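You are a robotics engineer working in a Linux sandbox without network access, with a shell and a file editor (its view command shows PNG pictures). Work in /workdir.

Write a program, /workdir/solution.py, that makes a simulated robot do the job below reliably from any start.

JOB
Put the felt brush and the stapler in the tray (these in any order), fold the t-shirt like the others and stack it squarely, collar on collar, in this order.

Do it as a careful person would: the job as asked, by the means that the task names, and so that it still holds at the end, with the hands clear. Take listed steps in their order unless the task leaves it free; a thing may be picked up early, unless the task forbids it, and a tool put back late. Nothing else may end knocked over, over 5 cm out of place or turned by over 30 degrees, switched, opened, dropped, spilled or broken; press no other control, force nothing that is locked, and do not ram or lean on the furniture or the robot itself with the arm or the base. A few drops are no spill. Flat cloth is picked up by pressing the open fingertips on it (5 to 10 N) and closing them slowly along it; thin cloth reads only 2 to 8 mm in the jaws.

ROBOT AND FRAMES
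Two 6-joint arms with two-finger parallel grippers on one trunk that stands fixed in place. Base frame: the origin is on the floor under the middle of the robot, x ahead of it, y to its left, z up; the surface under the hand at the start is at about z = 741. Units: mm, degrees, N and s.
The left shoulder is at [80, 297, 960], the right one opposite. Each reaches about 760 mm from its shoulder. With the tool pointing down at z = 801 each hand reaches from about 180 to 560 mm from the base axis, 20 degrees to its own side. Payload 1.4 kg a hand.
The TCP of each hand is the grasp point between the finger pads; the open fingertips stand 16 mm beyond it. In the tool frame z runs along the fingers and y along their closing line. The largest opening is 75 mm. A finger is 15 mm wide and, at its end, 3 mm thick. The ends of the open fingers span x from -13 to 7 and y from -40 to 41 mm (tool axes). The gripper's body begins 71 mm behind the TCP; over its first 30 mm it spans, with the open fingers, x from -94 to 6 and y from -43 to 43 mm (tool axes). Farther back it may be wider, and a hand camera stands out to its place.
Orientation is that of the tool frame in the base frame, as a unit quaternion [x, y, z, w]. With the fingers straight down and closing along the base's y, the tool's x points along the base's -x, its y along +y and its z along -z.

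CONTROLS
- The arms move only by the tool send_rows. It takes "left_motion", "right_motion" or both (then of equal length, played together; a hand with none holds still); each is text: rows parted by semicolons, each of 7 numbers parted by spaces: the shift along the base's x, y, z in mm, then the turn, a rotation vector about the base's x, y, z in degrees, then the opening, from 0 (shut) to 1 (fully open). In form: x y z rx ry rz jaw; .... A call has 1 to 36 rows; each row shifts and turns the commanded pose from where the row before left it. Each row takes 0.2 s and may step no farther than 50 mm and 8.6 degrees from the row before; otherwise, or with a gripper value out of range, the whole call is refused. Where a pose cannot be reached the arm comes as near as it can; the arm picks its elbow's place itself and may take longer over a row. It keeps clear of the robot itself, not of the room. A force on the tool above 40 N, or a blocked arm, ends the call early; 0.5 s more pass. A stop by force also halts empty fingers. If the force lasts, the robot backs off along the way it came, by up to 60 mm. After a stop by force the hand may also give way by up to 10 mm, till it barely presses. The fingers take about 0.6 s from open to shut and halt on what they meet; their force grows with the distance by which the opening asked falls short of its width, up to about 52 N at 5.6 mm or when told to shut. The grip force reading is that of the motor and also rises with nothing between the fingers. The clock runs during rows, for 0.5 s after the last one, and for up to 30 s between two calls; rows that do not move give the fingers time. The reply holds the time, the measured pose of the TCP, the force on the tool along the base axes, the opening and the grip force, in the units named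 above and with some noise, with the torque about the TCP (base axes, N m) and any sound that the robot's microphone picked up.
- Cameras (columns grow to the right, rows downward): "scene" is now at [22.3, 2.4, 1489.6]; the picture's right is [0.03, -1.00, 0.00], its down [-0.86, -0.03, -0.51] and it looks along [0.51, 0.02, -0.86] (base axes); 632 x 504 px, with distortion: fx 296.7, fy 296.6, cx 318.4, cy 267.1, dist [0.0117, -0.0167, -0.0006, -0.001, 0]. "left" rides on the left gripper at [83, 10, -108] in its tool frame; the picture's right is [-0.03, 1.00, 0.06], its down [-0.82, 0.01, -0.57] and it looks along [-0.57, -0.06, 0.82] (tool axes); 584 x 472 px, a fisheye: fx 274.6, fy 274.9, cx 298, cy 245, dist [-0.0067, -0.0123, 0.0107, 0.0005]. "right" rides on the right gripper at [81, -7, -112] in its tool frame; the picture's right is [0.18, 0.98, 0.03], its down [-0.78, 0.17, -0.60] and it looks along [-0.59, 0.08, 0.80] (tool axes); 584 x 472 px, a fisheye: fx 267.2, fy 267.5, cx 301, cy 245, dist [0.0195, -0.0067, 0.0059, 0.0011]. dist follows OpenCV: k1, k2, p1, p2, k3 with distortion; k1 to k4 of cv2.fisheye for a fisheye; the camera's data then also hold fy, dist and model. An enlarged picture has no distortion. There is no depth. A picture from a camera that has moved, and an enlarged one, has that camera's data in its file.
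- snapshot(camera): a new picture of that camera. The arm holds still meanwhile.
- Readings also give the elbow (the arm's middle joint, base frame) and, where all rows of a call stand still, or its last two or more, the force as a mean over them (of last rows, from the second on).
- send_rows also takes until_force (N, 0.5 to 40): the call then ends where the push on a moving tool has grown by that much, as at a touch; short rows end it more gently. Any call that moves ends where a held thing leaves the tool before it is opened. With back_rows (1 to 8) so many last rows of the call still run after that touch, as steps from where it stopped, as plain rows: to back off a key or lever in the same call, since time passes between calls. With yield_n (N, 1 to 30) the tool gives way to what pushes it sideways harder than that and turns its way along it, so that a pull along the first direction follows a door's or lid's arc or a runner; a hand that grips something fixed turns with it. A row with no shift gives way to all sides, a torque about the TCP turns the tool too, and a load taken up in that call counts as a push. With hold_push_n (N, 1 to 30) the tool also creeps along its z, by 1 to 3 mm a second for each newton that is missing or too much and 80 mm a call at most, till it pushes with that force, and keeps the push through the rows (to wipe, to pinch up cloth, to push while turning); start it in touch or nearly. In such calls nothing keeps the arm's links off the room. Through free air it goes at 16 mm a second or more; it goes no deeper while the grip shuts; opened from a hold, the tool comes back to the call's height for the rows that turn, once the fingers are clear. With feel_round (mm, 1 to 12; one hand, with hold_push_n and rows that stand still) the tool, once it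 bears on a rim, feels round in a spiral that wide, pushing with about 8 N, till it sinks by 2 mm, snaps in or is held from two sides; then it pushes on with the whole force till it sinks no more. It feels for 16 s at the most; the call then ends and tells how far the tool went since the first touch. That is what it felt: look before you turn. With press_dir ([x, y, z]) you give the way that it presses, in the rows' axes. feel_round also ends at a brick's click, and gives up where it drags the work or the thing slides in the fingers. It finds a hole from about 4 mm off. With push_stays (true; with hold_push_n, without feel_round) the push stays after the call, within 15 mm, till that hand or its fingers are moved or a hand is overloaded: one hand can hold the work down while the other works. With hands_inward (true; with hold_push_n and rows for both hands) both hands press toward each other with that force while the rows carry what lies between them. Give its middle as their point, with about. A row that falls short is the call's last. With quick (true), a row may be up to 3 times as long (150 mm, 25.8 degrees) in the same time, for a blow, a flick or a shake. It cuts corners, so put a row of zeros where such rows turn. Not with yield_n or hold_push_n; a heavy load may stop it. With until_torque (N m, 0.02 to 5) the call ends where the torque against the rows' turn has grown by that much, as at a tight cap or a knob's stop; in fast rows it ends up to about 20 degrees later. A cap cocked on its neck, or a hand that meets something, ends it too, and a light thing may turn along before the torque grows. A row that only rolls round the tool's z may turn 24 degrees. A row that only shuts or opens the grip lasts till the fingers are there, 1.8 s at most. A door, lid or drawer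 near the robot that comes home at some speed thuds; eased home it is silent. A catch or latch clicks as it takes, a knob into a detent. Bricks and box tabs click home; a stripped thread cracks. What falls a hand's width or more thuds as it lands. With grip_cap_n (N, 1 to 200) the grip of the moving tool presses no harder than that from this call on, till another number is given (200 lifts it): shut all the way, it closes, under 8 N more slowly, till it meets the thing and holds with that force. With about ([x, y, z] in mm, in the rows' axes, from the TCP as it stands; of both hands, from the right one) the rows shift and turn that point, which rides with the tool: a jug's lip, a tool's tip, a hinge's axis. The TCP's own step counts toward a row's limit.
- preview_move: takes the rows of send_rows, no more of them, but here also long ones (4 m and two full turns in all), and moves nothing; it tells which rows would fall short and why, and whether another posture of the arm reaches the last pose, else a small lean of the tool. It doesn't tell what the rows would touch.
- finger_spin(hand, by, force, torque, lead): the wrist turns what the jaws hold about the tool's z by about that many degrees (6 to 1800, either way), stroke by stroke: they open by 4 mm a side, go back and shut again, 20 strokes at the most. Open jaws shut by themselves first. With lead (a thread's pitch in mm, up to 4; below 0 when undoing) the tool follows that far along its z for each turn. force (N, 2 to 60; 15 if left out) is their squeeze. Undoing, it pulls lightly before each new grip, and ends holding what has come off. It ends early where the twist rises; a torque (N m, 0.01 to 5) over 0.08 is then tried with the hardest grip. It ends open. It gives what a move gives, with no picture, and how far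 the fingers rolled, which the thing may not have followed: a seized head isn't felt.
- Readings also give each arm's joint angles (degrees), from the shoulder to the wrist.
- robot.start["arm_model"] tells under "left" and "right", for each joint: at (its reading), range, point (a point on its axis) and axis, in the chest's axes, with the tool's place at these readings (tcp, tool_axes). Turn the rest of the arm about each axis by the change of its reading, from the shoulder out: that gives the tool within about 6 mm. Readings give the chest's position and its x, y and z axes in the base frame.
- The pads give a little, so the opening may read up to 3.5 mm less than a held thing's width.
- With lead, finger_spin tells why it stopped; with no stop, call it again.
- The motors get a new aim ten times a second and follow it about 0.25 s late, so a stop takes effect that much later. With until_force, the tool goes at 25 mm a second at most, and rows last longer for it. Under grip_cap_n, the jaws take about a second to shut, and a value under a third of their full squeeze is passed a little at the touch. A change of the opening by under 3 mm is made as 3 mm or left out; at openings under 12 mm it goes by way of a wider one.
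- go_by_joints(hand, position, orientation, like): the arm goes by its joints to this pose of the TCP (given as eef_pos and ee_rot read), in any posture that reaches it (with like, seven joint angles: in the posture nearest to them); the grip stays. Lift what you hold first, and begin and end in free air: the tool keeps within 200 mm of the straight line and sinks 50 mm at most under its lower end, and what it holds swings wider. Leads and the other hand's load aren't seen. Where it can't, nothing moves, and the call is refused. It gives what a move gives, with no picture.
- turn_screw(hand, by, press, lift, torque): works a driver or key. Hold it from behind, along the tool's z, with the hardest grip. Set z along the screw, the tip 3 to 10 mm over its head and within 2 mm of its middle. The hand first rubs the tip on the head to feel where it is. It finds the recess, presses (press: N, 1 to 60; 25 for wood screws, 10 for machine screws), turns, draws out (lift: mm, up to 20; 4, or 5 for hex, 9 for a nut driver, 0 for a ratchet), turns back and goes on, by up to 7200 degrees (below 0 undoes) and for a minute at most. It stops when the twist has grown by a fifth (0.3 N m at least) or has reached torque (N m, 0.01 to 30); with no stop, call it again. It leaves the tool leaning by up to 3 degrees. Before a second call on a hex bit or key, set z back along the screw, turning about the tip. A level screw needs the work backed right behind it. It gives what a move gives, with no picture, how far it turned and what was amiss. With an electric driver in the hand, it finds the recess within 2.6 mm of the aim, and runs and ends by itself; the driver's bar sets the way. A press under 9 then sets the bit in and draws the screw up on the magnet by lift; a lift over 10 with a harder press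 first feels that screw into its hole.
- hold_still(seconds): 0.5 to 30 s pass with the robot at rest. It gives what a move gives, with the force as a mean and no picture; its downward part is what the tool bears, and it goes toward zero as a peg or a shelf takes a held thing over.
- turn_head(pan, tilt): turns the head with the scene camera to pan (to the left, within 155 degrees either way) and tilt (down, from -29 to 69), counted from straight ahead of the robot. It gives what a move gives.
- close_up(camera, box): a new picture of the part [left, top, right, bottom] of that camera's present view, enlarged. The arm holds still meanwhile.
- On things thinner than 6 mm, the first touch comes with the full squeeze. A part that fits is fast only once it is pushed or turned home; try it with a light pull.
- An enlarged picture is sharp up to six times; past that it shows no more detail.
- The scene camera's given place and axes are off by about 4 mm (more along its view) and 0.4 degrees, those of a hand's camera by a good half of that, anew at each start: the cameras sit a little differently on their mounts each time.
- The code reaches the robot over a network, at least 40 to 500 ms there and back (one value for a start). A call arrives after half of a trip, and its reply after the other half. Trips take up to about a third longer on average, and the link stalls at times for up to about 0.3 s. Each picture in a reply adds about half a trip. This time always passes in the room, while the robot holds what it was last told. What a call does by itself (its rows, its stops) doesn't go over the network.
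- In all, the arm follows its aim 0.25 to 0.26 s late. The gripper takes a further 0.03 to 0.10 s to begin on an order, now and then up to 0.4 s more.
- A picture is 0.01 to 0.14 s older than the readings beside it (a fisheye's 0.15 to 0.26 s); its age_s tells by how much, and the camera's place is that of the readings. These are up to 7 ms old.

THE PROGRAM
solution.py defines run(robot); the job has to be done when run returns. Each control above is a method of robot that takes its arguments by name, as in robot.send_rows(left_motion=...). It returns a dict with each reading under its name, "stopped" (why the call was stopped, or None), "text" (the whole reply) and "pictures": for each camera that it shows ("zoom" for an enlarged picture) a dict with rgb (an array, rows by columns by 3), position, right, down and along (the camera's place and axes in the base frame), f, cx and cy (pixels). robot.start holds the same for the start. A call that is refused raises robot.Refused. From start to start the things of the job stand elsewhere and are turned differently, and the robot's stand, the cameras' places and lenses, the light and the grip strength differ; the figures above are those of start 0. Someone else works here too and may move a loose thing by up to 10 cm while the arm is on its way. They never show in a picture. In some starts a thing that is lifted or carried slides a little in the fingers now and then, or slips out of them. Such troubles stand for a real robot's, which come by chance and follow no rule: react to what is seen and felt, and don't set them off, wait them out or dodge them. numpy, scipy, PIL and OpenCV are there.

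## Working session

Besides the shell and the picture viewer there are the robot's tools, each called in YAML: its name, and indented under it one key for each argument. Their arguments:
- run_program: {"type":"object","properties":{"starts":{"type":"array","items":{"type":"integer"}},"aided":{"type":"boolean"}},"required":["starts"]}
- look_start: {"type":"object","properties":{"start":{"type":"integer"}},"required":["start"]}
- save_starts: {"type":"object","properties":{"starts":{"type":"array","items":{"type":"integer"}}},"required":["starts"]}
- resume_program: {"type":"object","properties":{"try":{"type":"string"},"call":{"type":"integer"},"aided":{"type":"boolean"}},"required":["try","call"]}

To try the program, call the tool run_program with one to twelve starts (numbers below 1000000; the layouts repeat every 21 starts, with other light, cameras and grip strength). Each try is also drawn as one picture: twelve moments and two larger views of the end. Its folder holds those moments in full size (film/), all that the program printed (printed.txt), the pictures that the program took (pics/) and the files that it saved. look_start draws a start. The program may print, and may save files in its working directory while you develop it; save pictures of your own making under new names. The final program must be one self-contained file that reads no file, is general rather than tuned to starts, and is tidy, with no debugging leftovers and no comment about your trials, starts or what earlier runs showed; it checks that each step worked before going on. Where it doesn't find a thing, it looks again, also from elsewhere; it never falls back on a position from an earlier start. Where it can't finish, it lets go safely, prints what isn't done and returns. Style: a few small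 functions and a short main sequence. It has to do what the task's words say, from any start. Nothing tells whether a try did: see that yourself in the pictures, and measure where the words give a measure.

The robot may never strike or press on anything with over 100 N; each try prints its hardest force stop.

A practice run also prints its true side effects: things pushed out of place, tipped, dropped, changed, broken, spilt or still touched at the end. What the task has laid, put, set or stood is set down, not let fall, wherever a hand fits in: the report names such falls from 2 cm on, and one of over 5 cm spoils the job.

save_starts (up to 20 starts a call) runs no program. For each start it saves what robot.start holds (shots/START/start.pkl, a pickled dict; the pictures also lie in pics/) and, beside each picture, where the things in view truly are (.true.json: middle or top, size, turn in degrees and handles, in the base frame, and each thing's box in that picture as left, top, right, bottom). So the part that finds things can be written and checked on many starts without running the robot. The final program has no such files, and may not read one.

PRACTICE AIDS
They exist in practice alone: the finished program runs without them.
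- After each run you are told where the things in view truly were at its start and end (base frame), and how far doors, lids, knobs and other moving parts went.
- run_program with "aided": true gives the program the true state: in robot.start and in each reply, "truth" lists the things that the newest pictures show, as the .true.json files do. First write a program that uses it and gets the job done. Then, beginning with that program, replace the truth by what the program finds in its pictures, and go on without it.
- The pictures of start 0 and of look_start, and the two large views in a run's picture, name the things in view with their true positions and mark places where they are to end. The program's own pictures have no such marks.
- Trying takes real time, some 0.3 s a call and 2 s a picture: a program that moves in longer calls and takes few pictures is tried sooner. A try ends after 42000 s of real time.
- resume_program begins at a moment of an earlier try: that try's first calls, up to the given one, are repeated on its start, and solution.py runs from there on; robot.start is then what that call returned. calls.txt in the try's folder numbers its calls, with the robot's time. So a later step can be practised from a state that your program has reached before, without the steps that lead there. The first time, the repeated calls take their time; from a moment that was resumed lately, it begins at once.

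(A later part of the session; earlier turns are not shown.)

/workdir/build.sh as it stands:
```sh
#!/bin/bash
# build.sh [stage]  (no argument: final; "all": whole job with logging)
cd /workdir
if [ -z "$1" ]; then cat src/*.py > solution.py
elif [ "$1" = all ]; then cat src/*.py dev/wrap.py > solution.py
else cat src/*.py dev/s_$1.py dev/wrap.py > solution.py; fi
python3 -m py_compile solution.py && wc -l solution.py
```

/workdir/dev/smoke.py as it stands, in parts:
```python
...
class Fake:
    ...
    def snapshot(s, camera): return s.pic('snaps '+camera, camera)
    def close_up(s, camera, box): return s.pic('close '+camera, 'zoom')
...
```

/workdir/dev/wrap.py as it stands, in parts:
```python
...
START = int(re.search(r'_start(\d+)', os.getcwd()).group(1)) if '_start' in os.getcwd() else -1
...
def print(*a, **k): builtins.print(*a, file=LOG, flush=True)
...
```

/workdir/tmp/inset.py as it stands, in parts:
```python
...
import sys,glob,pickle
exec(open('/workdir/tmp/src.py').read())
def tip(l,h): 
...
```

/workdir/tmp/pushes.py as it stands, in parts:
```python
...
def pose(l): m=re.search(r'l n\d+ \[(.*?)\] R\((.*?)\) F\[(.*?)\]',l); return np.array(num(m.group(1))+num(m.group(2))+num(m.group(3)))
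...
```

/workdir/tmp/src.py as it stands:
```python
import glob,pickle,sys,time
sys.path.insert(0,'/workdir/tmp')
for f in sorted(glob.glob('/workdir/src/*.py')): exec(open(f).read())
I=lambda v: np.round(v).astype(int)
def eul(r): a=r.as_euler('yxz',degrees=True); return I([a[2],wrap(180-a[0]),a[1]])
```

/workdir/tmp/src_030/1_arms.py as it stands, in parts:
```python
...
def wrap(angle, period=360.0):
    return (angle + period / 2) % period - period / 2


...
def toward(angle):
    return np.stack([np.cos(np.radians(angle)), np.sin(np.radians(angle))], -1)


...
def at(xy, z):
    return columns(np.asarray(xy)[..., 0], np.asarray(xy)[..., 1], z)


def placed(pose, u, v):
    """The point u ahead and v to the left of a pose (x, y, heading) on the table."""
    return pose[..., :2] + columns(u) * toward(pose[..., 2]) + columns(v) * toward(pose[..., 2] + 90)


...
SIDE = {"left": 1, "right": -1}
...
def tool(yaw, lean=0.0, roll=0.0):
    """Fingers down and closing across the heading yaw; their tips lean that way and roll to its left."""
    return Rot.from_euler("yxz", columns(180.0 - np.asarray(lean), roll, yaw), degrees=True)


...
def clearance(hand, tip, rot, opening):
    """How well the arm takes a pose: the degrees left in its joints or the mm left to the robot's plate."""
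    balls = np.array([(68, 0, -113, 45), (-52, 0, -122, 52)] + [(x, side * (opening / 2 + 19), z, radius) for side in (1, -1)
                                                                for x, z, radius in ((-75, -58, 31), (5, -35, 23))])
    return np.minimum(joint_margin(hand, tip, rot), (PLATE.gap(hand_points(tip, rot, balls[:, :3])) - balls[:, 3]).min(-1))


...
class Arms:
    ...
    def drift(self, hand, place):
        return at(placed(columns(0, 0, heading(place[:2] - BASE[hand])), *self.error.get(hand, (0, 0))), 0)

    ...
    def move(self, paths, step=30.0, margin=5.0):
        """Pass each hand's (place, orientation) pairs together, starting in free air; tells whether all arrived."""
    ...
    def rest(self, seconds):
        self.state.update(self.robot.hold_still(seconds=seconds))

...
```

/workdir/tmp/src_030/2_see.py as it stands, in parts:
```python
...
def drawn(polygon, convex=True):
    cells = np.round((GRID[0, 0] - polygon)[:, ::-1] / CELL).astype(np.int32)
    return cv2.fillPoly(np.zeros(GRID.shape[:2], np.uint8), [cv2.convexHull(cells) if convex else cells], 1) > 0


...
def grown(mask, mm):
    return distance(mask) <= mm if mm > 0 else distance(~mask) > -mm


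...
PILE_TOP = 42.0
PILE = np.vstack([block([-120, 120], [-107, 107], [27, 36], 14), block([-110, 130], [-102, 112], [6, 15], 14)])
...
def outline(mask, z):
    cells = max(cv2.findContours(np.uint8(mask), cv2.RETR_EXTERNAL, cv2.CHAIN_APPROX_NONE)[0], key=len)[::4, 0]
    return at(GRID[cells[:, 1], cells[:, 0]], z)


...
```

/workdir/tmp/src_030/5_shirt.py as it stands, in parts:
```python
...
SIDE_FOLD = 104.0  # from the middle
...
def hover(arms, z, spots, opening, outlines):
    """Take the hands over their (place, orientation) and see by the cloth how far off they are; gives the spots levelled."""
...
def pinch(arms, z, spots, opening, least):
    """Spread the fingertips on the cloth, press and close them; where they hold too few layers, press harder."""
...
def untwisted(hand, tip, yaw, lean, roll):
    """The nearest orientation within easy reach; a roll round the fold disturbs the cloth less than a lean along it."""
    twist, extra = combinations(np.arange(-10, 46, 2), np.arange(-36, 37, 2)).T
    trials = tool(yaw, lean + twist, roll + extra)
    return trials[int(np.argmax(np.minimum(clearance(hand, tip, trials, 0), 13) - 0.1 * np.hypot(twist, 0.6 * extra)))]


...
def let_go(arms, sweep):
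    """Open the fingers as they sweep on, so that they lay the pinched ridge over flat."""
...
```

View /workdir/tmp/a.png

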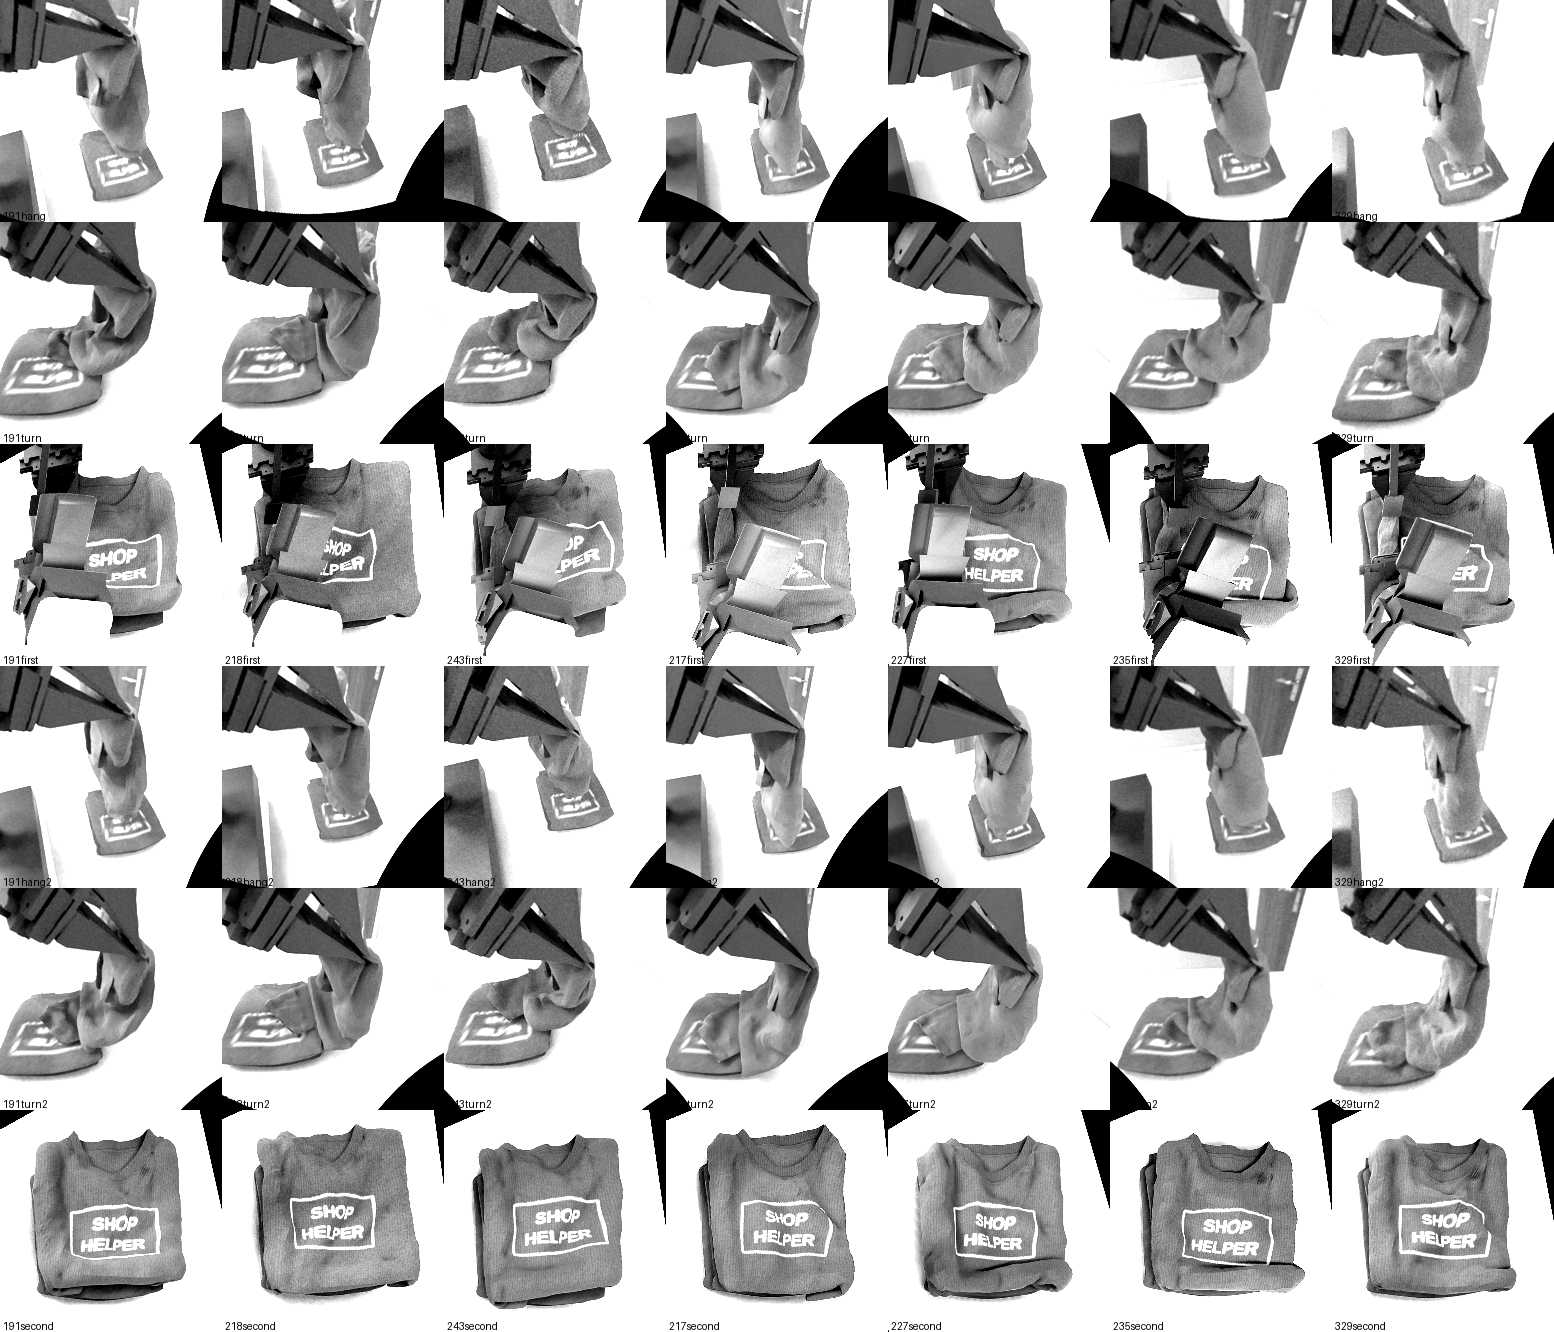

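```bash
cd /workdir && cat > dev/s_ways.py <<'EOF'



def fold_onto_pile(arms, scene, half, pile):
    chest, mask, (near, far) = half
    along, lean = {"right": near + 15, "left": near + 178}, {"right": 29, "left": -5}
    goal = at(placed(pile, 8 - (near + far) / 2, -6), pile[2])
    layers = [outline(grown(drawn(placed(pile, *PILE[PILE[:, 2] == z, :2].T)), -7), scene.z + z) for z in np.unique(PILE[:, 2])]
    hover(arms, scene.z + PILE_TOP + 72, {hand: (placed(goal, u, 45), tool(goal[2], lean[hand], -20)) for hand, u in along.items()}, 60, layers)
    error_over_pile = arms.error
    spots = {hand: (placed(chest, u, SIDE_FOLD), tool(chest[2], lean[hand])) for hand, u in along.items()}
    spots = hover(arms, scene.z + 37, spots, 60, [outline(mask, scene.z + z) for z in (4, 12)])
    pinch(arms, scene.z + 5, spots, 60, {"left": 4.7, "right": 2.5})
    arms.error = error_over_pile
    top, mid, span = scene.z + PILE_TOP, np.mean(list(along.values())), (along['left'] - along['right']) / 2 + 4

    def one(hand, pose, du, v, height, roll, tilt=0, yaw=0):
        s = SIDE[hand]
        centre = at(placed(pose, mid + du, v), pose[2] + yaw)
        p = at(placed(centre, s * span * np.cos(np.radians(tilt)), 0), top + height + s * (span * np.sin(np.radians(tilt)) - 3))
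        return p, untwisted(hand, p - arms.drift(hand, p), centre[2], lean[hand] + tilt, -roll)

    def go(name, line, rest=0):
        ok = arms.move({hand: [one(hand, *((goal,) + w if not isinstance(w[0], np.ndarray) else w)) for w in line] for hand in along}, 26)
        if rest: arms.rest(rest)
        if not ok: print('NOT ARRIVED', name)
        if name: print('SHOT', name); arms.robot.snapshot(camera='right')

    ways = {'O': [(0, 80, 345, 55), (0, -24, 268, 48), (0, -128, 191, 42)],
            'A': [(-60, 105, 345, 55), (-60, -25, 205, 42), (20, -75, 191, 42), (0, -135, 191, 42)],
            'B': [(45, 105, 345, 55), (45, 25, 285, 50), (-25, -60, 195, 42), (0, -135, 191, 42)],
            'C': [(15, 80, 345, 55, -15), (15, -70, 215, 45, -15), (0, -135, 191, 42)],
            'D': [(0, 90, 345, 55, 0, -28), (0, -60, 205, 45, 0, -28), (0, -135, 191, 42)]}
    order = 'O' + ['ABCD', 'BADC', 'CDAB', 'DCBA'][{191: 0, 198: 1, 299: 2, 300: 3, 329: 0, 227: 1, 235: 2}.get(START, START % 4)]
    print('ORDER', order)
    go('', [(chest, 0, 40, 110, 10), (chest, 0, 30, 360, 45)])
    for k, name in enumerate(order):
        way = ways[name]
        go('hang' + name, ([(0, 20, 140, 28), (0, 0, 250, 42)] if k else []) + way[:1], rest=1)
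        go('mid' + name, way[1:2])
        go('turn' + name, way[2:])
        go('laid' + name, [(0, -88, 198, 40), (0, -36, 153, 28), (0, 45, 72, 20), (0, 94, 30, 20)])
        print('SHOT top' + name); scene.close_up(pile, 200)
    let_go(arms, at(30 * toward(pile[2] + 90), 18))
    print('SHOT end'); scene.close_up(pile, 200)


def return_pile(*a): pass
EOF
./build.sh ways && python3 dev/smoke.py 027_start274 | tail -5; grep -c 'NOT ARR' log.txt tmp/log.txt 2>/dev/null; cat dev/smoke.py | head -60
```

```text
1107 solution.py
< fold_in_half [447 -106 62.0] cpu0.5
< fetch_pile None cpu2.5
< fold_onto_pile None cpu1.2
< return_pile None cpu0.0
"""smoke.py RUN: runs solution.py on ideal kinematics with the pictures of an earlier run (crash test only)."""
import sys, os, pickle, re, numpy as np
from scipy.spatial.transform import Rotation as Rot
d='/workdir/runs/'+sys.argv[1]; L=open(d+'/log.txt').read().split('\n')
Q={k:[int(l.split()[0][1:]) for l in L if k in l] for k in ('snaps scene','close scene','snaps left','snaps right')}
class Fake:
    class Refused(Exception): pass
    def __init__(s):
        s.start = pickle.load(open('/workdir/shots/0/start.pkl', 'rb')); s.st = dict(s.start, text='', stopped=None); s.n=0; s.last={}
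    def pic(s, key, name):
        n=next((n for n in Q[key] if n>s.last.get(key,0)),Q[key][-1]); s.last[key]=s.n=n
        return dict(s.st, pictures={name: pickle.load(open(d+'/cam%03d.pkl'%n,'rb'))})
    def turn_head(s, **k): return dict(s.st)
    hold_still=turn_head
    def snapshot(s, camera): return s.pic('snaps '+camera, camera)
    def close_up(s, camera, box): return s.pic('close '+camera, 'zoom')
    def send_rows(s, left_motion=None, right_motion=None, **k):
        cloth=s.n>=int([l for l in L[:next(i for i,l in enumerate(L) if l.startswith('> fold_in'))] if 'snaps' in l][-1].split()[0][1:])
        for h, m in (('left', left_motion), ('right', right_motion)):
            if not m: continue
            R = np.array([[float(v) for v in r.split()] for r in m.split(';')])
            assert len(R) <= 36 and np.linalg.norm(R[:, :3], axis=1).max() <= 50 and np.linalg.norm(R[:, 3:6], axis=1).max() <= 8.6 and 0<=R[:,6].min() and R[:,6].max()<=1
            q = Rot.from_quat(s.st[h + '_ee_rot'])
            for r in R: q = Rot.from_rotvec(r[3:6], degrees=True) * q
            s.st[h + '_ee_rot'] = q.as_quat(); s.st[h + '_eef_pos'] = s.st[h + '_eef_pos'] + R[:, :3].sum(0); s.st[h + '_width'] = max(6 if cloth else 38, R[-1, 6] * 75)
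            s.st[h+'_force']=np.array([0,0,k.get('hold_push_n',0)])
            if 'hold_push_n' in k: s.st[h + '_eef_pos'][2]=Z+16
        s.st['t'] += .2 * len(R) + .7
        return dict(s.st)
Z=float(re.findall(r'\d+',next(l for l in L if l.startswith('> pinch')))[0])
os.makedirs('/tmp/smoke_start'+sys.argv[1].split('start')[1],exist_ok=True); os.chdir('/tmp/smoke_start'+sys.argv[1].split('start')[1])
G={}; exec(compile(open('/workdir/solution.py').read(),'/workdir/solution.py','exec'),G); G['run'](Fake())
if os.path.exists('log.txt'): print(*[l[:90] for l in open('log.txt').read().split('\n') if re.match(r'< (fold_|return|fetch)|Not done|\w*Error',l)],sep='\n')
```

```bash
cd /workdir && cat > tmp/t_ways.py <<'EOF'
exec(open('/workdir/tmp/src.py').read())
import sys
t=open('/workdir/dev/%s.py'%sys.argv[1]).read(); exec(t[t.index('ways = {'):t.index('    order =')])
lean={"right": 29, "left": -5}
for pile in ([424,245,78.],[395,288,82.]):
  pile=np.array(pile); print(pile)
  for n,way in ways.items():
    o=n
    for w in way:
        du,v,h,roll,tilt,yaw=(w+(0,0))[:6]; o+=' |'
        for hand,s in SIDE.items():
            c=at(placed(pile,-20+du,v-6),pile[2]+yaw); p=at(placed(c,s*85*np.cos(np.radians(tilt)),0),782+h+s*85*np.sin(np.radians(tilt)))
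            r=untwisted(hand,p,c[2],lean[hand]+tilt,-roll); a=r.as_euler('yxz',degrees=True)
            o+=' %s tw%d ro%d c%d'%(hand[0],round(wrap(180-a[0])-lean[hand]-tilt),round(-a[1]),clearance(hand,p,r,0))
    print(o)
EOF
python3 tmp/t_ways.py s_ways
```

```text
[424. 245.  78.]
O | l tw0 ro55 c35 r tw0 ro55 c13 | l tw0 ro48 c49 r tw0 ro48 c28 | l tw0 ro42 c44 r tw0 ro42 c21
A | l tw0 ro55 c34 r tw0 ro55 c38 | l tw0 ro42 c41 r tw0 ro42 c58 | l tw0 ro42 c49 r tw0 ro42 c24 | l tw0 ro42 c44 r tw0 ro42 c19
B | l tw0 ro55 c26 r tw6 ro61 c15 | l tw0 ro50 c46 r tw2 ro52 c13 | l tw0 ro42 c44 r tw0 ro42 c45 | l tw0 ro42 c44 r tw0 ro42 c19
C | l tw0 ro55 c24 r tw8 ro75 c14 | l tw0 ro45 c48 r tw6 ro57 c14 | l tw0 ro42 c44 r tw0 ro42 c19
D | l tw0 ro55 c13 r tw18 ro73 c15 | l tw0 ro45 c40 r tw8 ro45 c13 | l tw0 ro42 c44 r tw0 ro42 c19
[395. 288.  82.]
O | l tw0 ro55 c26 r tw2 ro59 c16 | l tw0 ro48 c50 r tw0 ro48 c16 | l tw0 ro42 c47 r tw2 ro44 c16
A | l tw0 ro55 c24 r tw0 ro55 c32 | l tw0 ro42 c45 r tw0 ro42 c51 | l tw0 ro42 c53 r tw0 ro44 c12 | l tw0 ro42 c46 r tw2 ro44 c13
B | l tw0 ro55 c16 r tw8 ro63 c13 | l tw0 ro50 c41 r tw4 ro58 c16 | l tw0 ro42 c48 r tw0 ro42 c36 | l tw0 ro42 c46 r tw2 ro44 c13
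C | l tw0 ro57 c14 r tw8 ro79 c13 | l tw0 ro45 c46 r tw8 ro61 c13 | l tw0 ro42 c46 r tw2 ro44 c13
D | l tw4 ro59 c14 r tw18 ro77 c13 | l tw0 ro45 c39 r tw12 ro45 c13 | l tw0 ro42 c46 r tw2 ro44 c13
```

```bash
cd /workdir && sed -i "s/0, -28), (0, -60, 205, 45, 0, -28)/0, -20), (0, -60, 205, 45, 0, -25)/" dev/s_ways.py && ./build.sh ways && python3 dev/smoke.py 027_start274 | tail -2
```

```text
1107 solution.py
< fold_onto_pile None cpu1.0
< return_pile None cpu0.0
```

run_program:
  starts: [191,198,299,300,329,227,235,360,368,370,375,377]
  aided: true

```text
start 191: the program ran to its end; ended at 318 s after 177 calls; force stops 0; side effects: shop pile was pushed out of place; picture: runs/033_start191/film.png
truly, at the start (base frame, mm): felt brush middle [531.0, -294.0, 765.0], turned 9.0 degrees; tray top [347.0, -273.0, 753.0], turned 87.0 degrees; stapler middle [674.0, 476.0, 764.0], turned 3.0 degrees; t-shirt middle [471.0, 135.0, 751.0], its own corners (two of the hem, then the upper outer ends) [[213.0, 314.0, 750.0], [214.0, -48.0, 750.0], [516.0, -34.0, 767.0], [600.0, 406.0, 750.0]], the middle of its top edge [694.0, 130.0, 750.0], 99% lying open; folded t-shirt middle [333.0, 468.0, 779.0], turned -82.0 degrees; folded t-shirt middle [344.0, 479.0, 759.0], turned -84.0 degrees; tray middle [347.0, -273.0, 763.0], turned -93.0 degrees
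truly, at the end (base frame, mm): felt brush middle [353.0, -300.0, 771.0], turned 0.0 degrees; tray top [347.0, -273.0, 753.0], turned 87.0 degrees; stapler middle [345.0, -244.0, 769.0], turned -1.0 degrees; t-shirt middle [388.0, 290.0, 803.0], its own corners (two of the hem, then the upper outer ends) [[408.0, 392.0, 791.0], [463.0, 391.0, 791.0], [370.0, 333.0, 791.0], [418.0, 320.0, 806.0]], the middle of its top edge [415.0, 403.0, 804.0], 29% lying open; tray middle [347.0, -273.0, 763.0], turned -93.0 degrees; stapler arm middle [347.0, -244.0, 795.0], turned to -0.0 degrees (shut 0.0, open 9.0); folded t-shirt middle [390.0, 288.0, 779.0], turned -12.0 degrees; folded t-shirt middle [395.0, 297.0, 759.0], turned -14.0 degrees
truly, parts that move: stapler arm turns from 0 (shut) to 9 (open) degrees: -0 at the start, -0 to -0 on the way, -0 at the end

start 198: the program ran to its end; ended at 365 s after 187 calls; force stops 0; side effects: shop pile was pushed out of place; picture: runs/033_start198/film.png
truly, at the start (base frame, mm): felt brush middle [551.0, -324.0, 749.0], turned 50.0 degrees; tray top [355.0, -290.0, 738.0], turned 86.0 degrees; stapler middle [675.0, 454.0, 749.0], turned 138.0 degrees; t-shirt middle [469.0, 120.0, 736.0], its own corners (two of the hem, then the upper outer ends) [[210.0, 284.0, 735.0], [220.0, -76.0, 736.0], [500.0, 38.0, 752.0], [592.0, 387.0, 734.0]], the middle of its top edge [696.0, 117.0, 735.0], 95% lying open; folded t-shirt middle [398.0, 513.0, 764.0], turned -70.0 degrees; folded t-shirt middle [406.0, 526.0, 744.0], turned -73.0 degrees; tray middle [355.0, -290.0, 748.0], turned -94.0 degrees
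truly, at the end (base frame, mm): felt brush middle [364.0, -320.0, 755.0], turned 1.0 degrees; tray top [355.0, -290.0, 738.0], turned 86.0 degrees; stapler middle [357.0, -262.0, 755.0], turned 178.0 degrees; t-shirt middle [433.0, 257.0, 789.0], its own corners (two of the hem, then the upper outer ends) [[413.0, 380.0, 776.0], [461.0, 342.0, 776.0], [406.0, 247.0, 782.0], [440.0, 326.0, 776.0]], the middle of its top edge [454.0, 375.0, 779.0], 29% lying open; stapler arm middle [355.0, -262.0, 780.0], turned to -0.0 degrees (shut 0.0, open 9.0); tray middle [355.0, -290.0, 748.0], turned -94.0 degrees; folded t-shirt middle [433.0, 264.0, 764.0], turned -9.0 degrees; folded t-shirt middle [439.0, 273.0, 744.0], turned -12.0 degrees
truly, parts that move: stapler arm turns from 0 (shut) to 9 (open) degrees: -0 at the start, -0 to -0 on the way, -0 at the end

start 299: the program ran to its end; ended at 346 s after 175 calls; force stops 0; side effects: shop pile was pushed out of place; picture: runs/033_start299/film.png
truly, at the start (base frame, mm): felt brush middle [533.0, -296.0, 756.0], turned -78.0 degrees; tray top [371.0, -302.0, 745.0], turned 96.0 degrees; stapler middle [663.0, 438.0, 756.0], turned -123.0 degrees; t-shirt middle [480.0, 82.0, 742.0], its own corners (two of the hem, then the upper outer ends) [[220.0, 258.0, 741.0], [225.0, -106.0, 741.0], [553.0, -114.0, 757.0], [606.0, 353.0, 741.0]], the middle of its top edge [704.0, 79.0, 741.0], 100% lying open; folded t-shirt middle [369.0, 466.0, 770.0], turned -79.0 degrees; folded t-shirt middle [380.0, 479.0, 750.0], turned -82.0 degrees; tray middle [371.0, -302.0, 754.0], turned -84.0 degrees
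truly, at the end (base frame, mm): felt brush middle [391.0, -319.0, 761.0], turned 6.0 degrees; tray top [372.0, -302.0, 745.0], turned 97.0 degrees; stapler middle [370.0, -274.0, 762.0], turned -172.0 degrees; t-shirt middle [417.0, 281.0, 794.0], its own corners (two of the hem, then the upper outer ends) [[426.0, 382.0, 782.0], [462.0, 377.0, 782.0], [400.0, 360.0, 783.0], [453.0, 303.0, 790.0]], the middle of its top edge [443.0, 398.0, 785.0], 28% lying open; stapler arm middle [369.0, -274.0, 788.0], turned to -0.0 degrees (shut 0.0, open 9.0); tray middle [372.0, -302.0, 754.0], turned -83.0 degrees; folded t-shirt middle [412.0, 274.0, 770.0], turned -11.0 degrees; folded t-shirt middle [417.0, 282.0, 750.0], turned -13.0 degrees
truly, parts that move: stapler arm turns from 0 (shut) to 9 (open) degrees: -0 at the start, -0 to -0 on the way, -0 at the end

start 300: the program ran to its end; ended at 334 s after 174 calls; force stops 0; side effects: shop pile was pushed out of place; picture: runs/033_start300/film.png
truly, at the start (base frame, mm): felt brush middle [582.0, -325.0, 762.0], turned -147.0 degrees; tray top [299.0, -313.0, 748.0], turned 87.0 degrees; stapler middle [679.0, 411.0, 759.0], turned 176.0 degrees; t-shirt middle [435.0, 77.0, 747.0], its own corners (two of the hem, then the upper outer ends) [[178.0, 264.0, 745.0], [179.0, -100.0, 746.0], [567.0, -188.0, 745.0], [539.0, 217.0, 765.0]], the middle of its top edge [660.0, 87.0, 745.0], 97% lying open; folded t-shirt middle [405.0, 501.0, 775.0], turned -93.0 degrees; folded t-shirt middle [414.0, 501.0, 754.0], turned -96.0 degrees; tray middle [299.0, -313.0, 757.0], turned -93.0 degrees
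truly, at the end (base frame, mm): felt brush middle [303.0, -339.0, 766.0], turned -176.0 degrees; tray top [299.0, -313.0, 748.0], turned 87.0 degrees; stapler middle [305.0, -284.0, 764.0], turned -177.0 degrees; t-shirt middle [411.0, 246.0, 797.0], its own corners (two of the hem, then the upper outer ends) [[403.0, 377.0, 786.0], [462.0, 345.0, 786.0], [364.0, 253.0, 786.0], [436.0, 281.0, 798.0]], the middle of its top edge [441.0, 359.0, 792.0], 28% lying open; tray middle [299.0, -313.0, 757.0], turned -93.0 degrees; stapler arm middle [304.0, -284.0, 788.0], turned to -0.0 degrees (shut 0.0, open 9.0); folded t-shirt middle [410.0, 256.0, 775.0], turned -11.0 degrees; folded t-shirt middle [414.0, 264.0, 754.0], turned -14.0 degrees
truly, parts that move: stapler arm turns from 0 (shut) to 9 (open) degrees: -0 at the start, -0 to -0 on the way, -0 at the end

start 329: the program ran to its end; ended at 317 s after 183 calls; force stops 0; side effects: shop pile was pushed out of place; picture: runs/033_start329/film.png
truly, at the start (base frame, mm): felt brush middle [513.0, -377.0, 754.0], turned -51.0 degrees; tray top [288.0, -357.0, 742.0], turned 76.0 degrees; stapler middle [782.0, 330.0, 754.0], turned -162.0 degrees; t-shirt middle [487.0, 31.0, 739.0], its own corners (two of the hem, then the upper outer ends) [[249.0, 241.0, 739.0], [208.0, -121.0, 740.0], [582.0, -256.0, 740.0], [644.0, 290.0, 740.0]], the middle of its top edge [709.0, 6.0, 739.0], 100% lying open; tray middle [288.0, -357.0, 751.0], turned -104.0 degrees
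truly, at the end (base frame, mm): felt brush middle [287.0, -388.0, 759.0], turned -15.0 degrees; tray top [288.0, -357.0, 742.0], turned 76.0 degrees; stapler middle [301.0, -331.0, 759.0], turned 166.0 degrees; t-shirt middle [442.0, 214.0, 792.0], its own corners (two of the hem, then the upper outer ends) [[462.0, 322.0, 780.0], [511.0, 299.0, 780.0], [401.0, 219.0, 779.0], [484.0, 249.0, 792.0]], the middle of its top edge [484.0, 331.0, 787.0], 27% lying open; stapler arm middle [299.0, -330.0, 785.0], turned to -0.0 degrees (shut 0.0, open 9.0); tray middle [288.0, -357.0, 751.0], turned -104.0 degrees
truly, parts that move: stapler arm turns from 0 (shut) to 9 (open) degrees: -0 at the start, -0 to -0 on the way, -0 at the end

start 227: the program ran to its end; ended at 419 s after 213 calls; force stops 0; side effects: shop pile was pushed out of place; picture: runs/033_start227/film.png
truly, at the start (base frame, mm): felt brush middle [496.0, -263.0, 751.0], turned -75.0 degrees; tray top [321.0, -313.0, 740.0], turned 102.0 degrees; stapler middle [639.0, 417.0, 750.0], turned 172.0 degrees; t-shirt middle [427.0, 102.0, 738.0], its own corners (two of the hem, then the upper outer ends) [[294.0, 167.0, 750.0], [178.0, -96.0, 737.0], [571.0, -161.0, 738.0], [531.0, 386.0, 737.0]], the middle of its top edge [648.0, 120.0, 736.0], 100% lying open; folded t-shirt middle [257.0, 479.0, 766.0], turned -92.0 degrees; folded t-shirt middle [267.0, 477.0, 745.0], turned -94.0 degrees; tray middle [321.0, -313.0, 749.0], turned -78.0 degrees; stapler arm middle [638.0, 417.0, 775.0], turned to -0.0 degrees (shut 0.0, open 9.0)
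truly, at the end (base frame, mm): felt brush middle [337.0, -332.0, 756.0], turned 7.0 degrees; tray top [319.0, -313.0, 740.0], turned 102.0 degrees; stapler middle [315.0, -291.0, 755.0], turned -164.0 degrees; t-shirt middle [415.0, 241.0, 787.0], its own corners (two of the hem, then the upper outer ends) [[421.0, 338.0, 778.0], [462.0, 309.0, 778.0], [376.0, 245.0, 777.0], [453.0, 282.0, 789.0]], the middle of its top edge [449.0, 369.0, 778.0], 29% lying open; stapler arm middle [313.0, -291.0, 780.0], turned to -0.0 degrees (shut 0.0, open 9.0); tray middle [319.0, -313.0, 749.0], turned -78.0 degrees; folded t-shirt middle [433.0, 254.0, 766.0], turned -12.0 degrees; folded t-shirt middle [422.0, 257.0, 745.0], turned -13.0 degrees
truly, parts that move: stapler arm turns from 0 (shut) to 9 (open) degrees: -0 at the start, -0 to -0 on the way, -0 at the end

start 235: the program ran to its end; ended at 400 s after 201 calls; force stops 1, the hardest at 40 N; side effects: shop pile was pushed out of place; picture: runs/033_start235/film.png
truly, at the start (base frame, mm): felt brush middle [629.0, -444.0, 754.0], turned -163.0 degrees; tray top [278.0, -442.0, 742.0], turned 97.0 degrees; stapler middle [701.0, 285.0, 753.0], turned -154.0 degrees; t-shirt middle [455.0, -59.0, 741.0], its own corners (two of the hem, then the upper outer ends) [[226.0, 151.0, 739.0], [185.0, -212.0, 740.0], [564.0, -340.0, 742.0], [625.0, 191.0, 741.0]], the middle of its top edge [538.0, -72.0, 743.0], 88% lying open; tray middle [278.0, -442.0, 751.0], turned -83.0 degrees; folded t-shirt middle [416.0, 357.0, 768.0], turned -82.0 degrees; folded t-shirt middle [428.0, 369.0, 747.0], turned -84.0 degrees
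truly, at the end (base frame, mm): felt brush middle [294.0, -464.0, 760.0], turned -173.0 degrees; tray top [278.0, -442.0, 742.0], turned 97.0 degrees; stapler middle [288.0, -413.0, 758.0], turned -173.0 degrees; t-shirt middle [420.0, 240.0, 791.0], its own corners (two of the hem, then the upper outer ends) [[427.0, 345.0, 780.0], [498.0, 332.0, 780.0], [396.0, 296.0, 780.0], [462.0, 259.0, 791.0]], the middle of its top edge [451.0, 361.0, 779.0], 29% lying open; stapler arm middle [287.0, -413.0, 783.0], turned to -0.0 degrees (shut 0.0, open 9.0); tray middle [278.0, -442.0, 751.0], turned -83.0 degrees; folded t-shirt middle [419.0, 244.0, 768.0], turned -14.0 degrees; folded t-shirt middle [425.0, 253.0, 747.0], turned -16.0 degrees
truly, parts that move: stapler arm turns from 0 (shut) to 9 (open) degrees: -0 at the start, -0 to -0 on the way, -0 at the end

start 360: the program ran to its end; ended at 318 s after 173 calls; force stops 0; side effects: shop pile was pushed out of place; picture: runs/033_start360/film.png
truly, at the start (base frame, mm): felt brush middle [545.0, -384.0, 766.0], turned 74.0 degrees; tray top [282.0, -345.0, 753.0], turned 72.0 degrees; stapler middle [709.0, 410.0, 763.0], turned -69.0 degrees; t-shirt middle [456.0, 47.0, 750.0], its own corners (two of the hem, then the upper outer ends) [[217.0, 256.0, 750.0], [179.0, -107.0, 751.0], [553.0, -240.0, 751.0], [612.0, 306.0, 751.0]], the middle of its top edge [679.0, 23.0, 750.0], 100% lying open; folded t-shirt middle [426.0, 479.0, 779.0], turned -97.0 degrees; folded t-shirt middle [435.0, 480.0, 758.0], turned -100.0 degrees; tray middle [282.0, -345.0, 761.0], turned -108.0 degrees
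truly, at the end (base frame, mm): felt brush middle [280.0, -372.0, 771.0], turned -16.0 degrees; tray top [282.0, -345.0, 753.0], turned 72.0 degrees; stapler middle [293.0, -320.0, 768.0], turned -15.0 degrees; t-shirt middle [428.0, 249.0, 801.0], its own corners (two of the hem, then the upper outer ends) [[433.0, 339.0, 791.0], [498.0, 334.0, 792.0], [412.0, 311.0, 791.0], [455.0, 262.0, 795.0]], the middle of its top edge [436.0, 367.0, 788.0], 29% lying open; stapler arm middle [294.0, -320.0, 792.0], turned to -0.0 degrees (shut 0.0, open 9.0); tray middle [282.0, -345.0, 761.0], turned -108.0 degrees; folded t-shirt middle [430.0, 248.0, 779.0], turned -10.0 degrees; folded t-shirt middle [433.0, 257.0, 758.0], turned -13.0 degrees
truly, parts that move: stapler arm turns from 0 (shut) to 9 (open) degrees: -0 at the start, -0 to -0 on the way, -0 at the end

start 368: the program ran to its end; ended at 401 s after 195 calls; force stops 0; side effects: shop pile was pushed out of place; picture: runs/033_start368/film.png
truly, at the start (base frame, mm): felt brush middle [554.0, -428.0, 751.0], turned 47.0 degrees; tray top [291.0, -425.0, 739.0], turned 86.0 degrees; stapler middle [730.0, 327.0, 751.0], turned -168.0 degrees; t-shirt middle [484.0, -37.0, 737.0], its own corners (two of the hem, then the upper outer ends) [[236.0, 162.0, 736.0], [281.0, -108.0, 758.0], [582.0, -322.0, 736.0], [630.0, 224.0, 736.0]], the middle of its top edge [701.0, -58.0, 736.0], 97% lying open; tray middle [291.0, -425.0, 748.0], turned -94.0 degrees; folded t-shirt middle [406.0, 369.0, 765.0], turned -110.0 degrees; folded t-shirt middle [416.0, 366.0, 744.0], turned -112.0 degrees
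truly, at the end (base frame, mm): felt brush middle [299.0, -455.0, 756.0], turned -1.0 degrees; tray top [291.0, -425.0, 739.0], turned 86.0 degrees; stapler middle [303.0, -394.0, 756.0], turned 178.0 degrees; t-shirt middle [403.0, 249.0, 788.0], its own corners (two of the hem, then the upper outer ends) [[394.0, 332.0, 780.0], [459.0, 322.0, 785.0], [371.0, 300.0, 776.0], [430.0, 292.0, 794.0]], the middle of its top edge [450.0, 382.0, 772.0], 31% lying open; stapler arm middle [301.0, -394.0, 782.0], turned to -0.0 degrees (shut 0.0, open 9.0); tray middle [291.0, -425.0, 748.0], turned -94.0 degrees; folded t-shirt middle [402.0, 261.0, 765.0], turned -14.0 degrees; folded t-shirt middle [415.0, 268.0, 744.0], turned -16.0 degrees
truly, parts that move: stapler arm turns from 0 (shut) to 9 (open) degrees: -0 at the start, -0 to -0 on the way, -0 at the end

start 370: the program ran to its end; ended at 311 s after 174 calls; force stops 0; side effects: shop pile was pushed out of place; picture: runs/033_start370/film.png
truly, at the start (base frame, mm): felt brush middle [494.0, -365.0, 762.0], turned -139.0 degrees; tray top [284.0, -362.0, 750.0], turned 85.0 degrees; stapler middle [687.0, 368.0, 760.0], turned -141.0 degrees; t-shirt middle [447.0, 28.0, 748.0], its own corners (two of the hem, then the upper outer ends) [[201.0, 227.0, 747.0], [176.0, -137.0, 748.0], [574.0, -206.0, 758.0], [594.0, 290.0, 747.0]], the middle of its top edge [669.0, 9.0, 747.0], 100% lying open; folded t-shirt middle [417.0, 454.0, 776.0], turned -97.0 degrees; folded t-shirt middle [426.0, 454.0, 755.0], turned -100.0 degrees; tray middle [284.0, -362.0, 758.0], turned -95.0 degrees
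truly, at the end (base frame, mm): felt brush middle [289.0, -382.0, 767.0], turned 177.0 degrees; tray top [284.0, -362.0, 750.0], turned 85.0 degrees; stapler middle [290.0, -334.0, 765.0], turned 176.0 degrees; t-shirt middle [412.0, 244.0, 798.0], its own corners (two of the hem, then the upper outer ends) [[405.0, 367.0, 788.0], [461.0, 322.0, 788.0], [384.0, 298.0, 787.0], [445.0, 285.0, 795.0]], the middle of its top edge [459.0, 358.0, 787.0], 29% lying open; stapler arm middle [289.0, -334.0, 790.0], turned to -0.0 degrees (shut 0.0, open 9.0); tray middle [284.0, -362.0, 758.0], turned -95.0 degrees; folded t-shirt middle [415.0, 248.0, 776.0], turned -16.0 degrees; folded t-shirt middle [422.0, 256.0, 755.0], turned -18.0 degrees
truly, parts that move: stapler arm turns from 0 (shut) to 9 (open) degrees: -0 at the start, -0 to -0 on the way, -0 at the end

start 375: the program ran to its end; ended at 336 s after 186 calls; force stops 0; side effects: shop pile was pushed out of place; picture: runs/033_start375/film.png
truly, at the start (base frame, mm): felt brush middle [574.0, -305.0, 760.0], turned 167.0 degrees; tray top [340.0, -326.0, 750.0], turned 85.0 degrees; stapler middle [681.0, 455.0, 760.0], turned -112.0 degrees; t-shirt middle [501.0, 53.0, 748.0], its own corners (two of the hem, then the upper outer ends) [[367.0, 83.0, 762.0], [222.0, -97.0, 747.0], [598.0, -228.0, 747.0], [651.0, 318.0, 747.0]], the middle of its top edge [722.0, 36.0, 746.0], 97% lying open; tray middle [340.0, -326.0, 759.0], turned -95.0 degrees; folded t-shirt middle [494.0, 483.0, 776.0], turned -105.0 degrees; folded t-shirt middle [503.0, 477.0, 755.0], turned -107.0 degrees; stapler arm middle [680.0, 453.0, 785.0], turned to -0.0 degrees (shut 0.0, open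 9.0)
truly, at the end (base frame, mm): felt brush middle [357.0, -346.0, 766.0], turned 173.0 degrees; tray top [340.0, -326.0, 750.0], turned 85.0 degrees; stapler middle [346.0, -291.0, 766.0], turned 176.0 degrees; t-shirt middle [414.0, 248.0, 800.0], its own corners (two of the hem, then the upper outer ends) [[446.0, 315.0, 788.0], [503.0, 328.0, 787.0], [373.0, 283.0, 787.0], [468.0, 278.0, 795.0]], the middle of its top edge [464.0, 364.0, 787.0], 27% lying open; tray middle [340.0, -326.0, 759.0], turned -95.0 degrees; stapler arm middle [345.0, -291.0, 790.0], turned to -0.0 degrees (shut 0.0, open 9.0); folded t-shirt middle [415.0, 248.0, 776.0], turned -18.0 degrees; folded t-shirt middle [427.0, 254.0, 755.0], turned -23.0 degrees
truly, parts that move: stapler arm turns from 0 (shut) to 9 (open) degrees: -0 at the start, -0 to -0 on the way, -0 at the end

start 377: the program ran to its end; ended at 434 s after 205 calls; force stops 0; side effects: shop pile was pushed out of place; picture: runs/033_start377/film.png
truly, at the start (base frame, mm): felt brush middle [577.0, -383.0, 759.0], turned 130.0 degrees; tray top [294.0, -423.0, 747.0], turned 85.0 degrees; stapler middle [532.0, 402.0, 758.0], turned -103.0 degrees; t-shirt middle [444.0, -33.0, 744.0], its own corners (two of the hem, then the upper outer ends) [[185.0, 150.0, 744.0], [246.0, -142.0, 757.0], [569.0, -308.0, 744.0], [573.0, 240.0, 744.0]], the middle of its top edge [668.0, -35.0, 744.0], 100% lying open; folded t-shirt middle [313.0, 334.0, 773.0], turned -83.0 degrees; folded t-shirt middle [325.0, 345.0, 752.0], turned -86.0 degrees; tray middle [294.0, -423.0, 756.0], turned -95.0 degrees; stapler arm middle [531.0, 401.0, 783.0], turned to -0.0 degrees (shut 0.0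, open 9.0)
truly, at the end (base frame, mm): felt brush middle [302.0, -452.0, 764.0], turned 180.0 degrees; tray top [294.0, -423.0, 747.0], turned 85.0 degrees; stapler middle [300.0, -402.0, 763.0], turned -3.0 degrees; t-shirt middle [411.0, 245.0, 797.0], its own corners (two of the hem, then the upper outer ends) [[412.0, 351.0, 785.0], [438.0, 300.0, 786.0], [380.0, 233.0, 784.0], [434.0, 280.0, 804.0]], the middle of its top edge [445.0, 370.0, 785.0], 28% lying open; stapler arm middle [302.0, -402.0, 789.0], turned to -0.0 degrees (shut 0.0, open 9.0); tray middle [294.0, -423.0, 756.0], turned -95.0 degrees; folded t-shirt middle [413.0, 261.0, 773.0], turned -11.0 degrees; folded t-shirt middle [420.0, 266.0, 752.0], turned -14.0 degrees
truly, parts that move: stapler arm turns from 0 (shut) to 9 (open) degrees: -0 at the start, -0 to -0 on the way, -0 at the end
```

```bash
cd /workdir; for d in runs/033*; do echo -n "${d#runs/033_start} "; grep -h 'ORDER\|NOT ARR\|Not done' $d/log.txt | tr '\n' ' '; echo; done; python3 tmp/shots.py 033 topO,topA,topB,topC,topD 191 198 299 300 329 227; cp tmp/a.png tmp/b.png;  python3 tmp/shots.py 033 topO,topA,topB,topC,topD 235 360 368 370 375 377
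```

```text
191 ORDER OABCD NOT ARRIVED hangB NOT ARRIVED hangC NOT ARRIVED hangD 
198 ORDER OBADC 
227 ORDER OBADC 
235 ORDER OCDAB 
299 ORDER OCDAB NOT ARRIVED hangD 
300 ORDER ODCBA 
329 ORDER OABCD NOT ARRIVED hangD 
360 ORDER OABCD 
368 ORDER OABCD NOT ARRIVED hangB 
370 ORDER OCDAB NOT ARRIVED hangD 
375 ORDER ODCBA NOT ARRIVED hangD NOT ARRIVED hangC NOT ARRIVED hangB 
377 ORDER OBADC 
```

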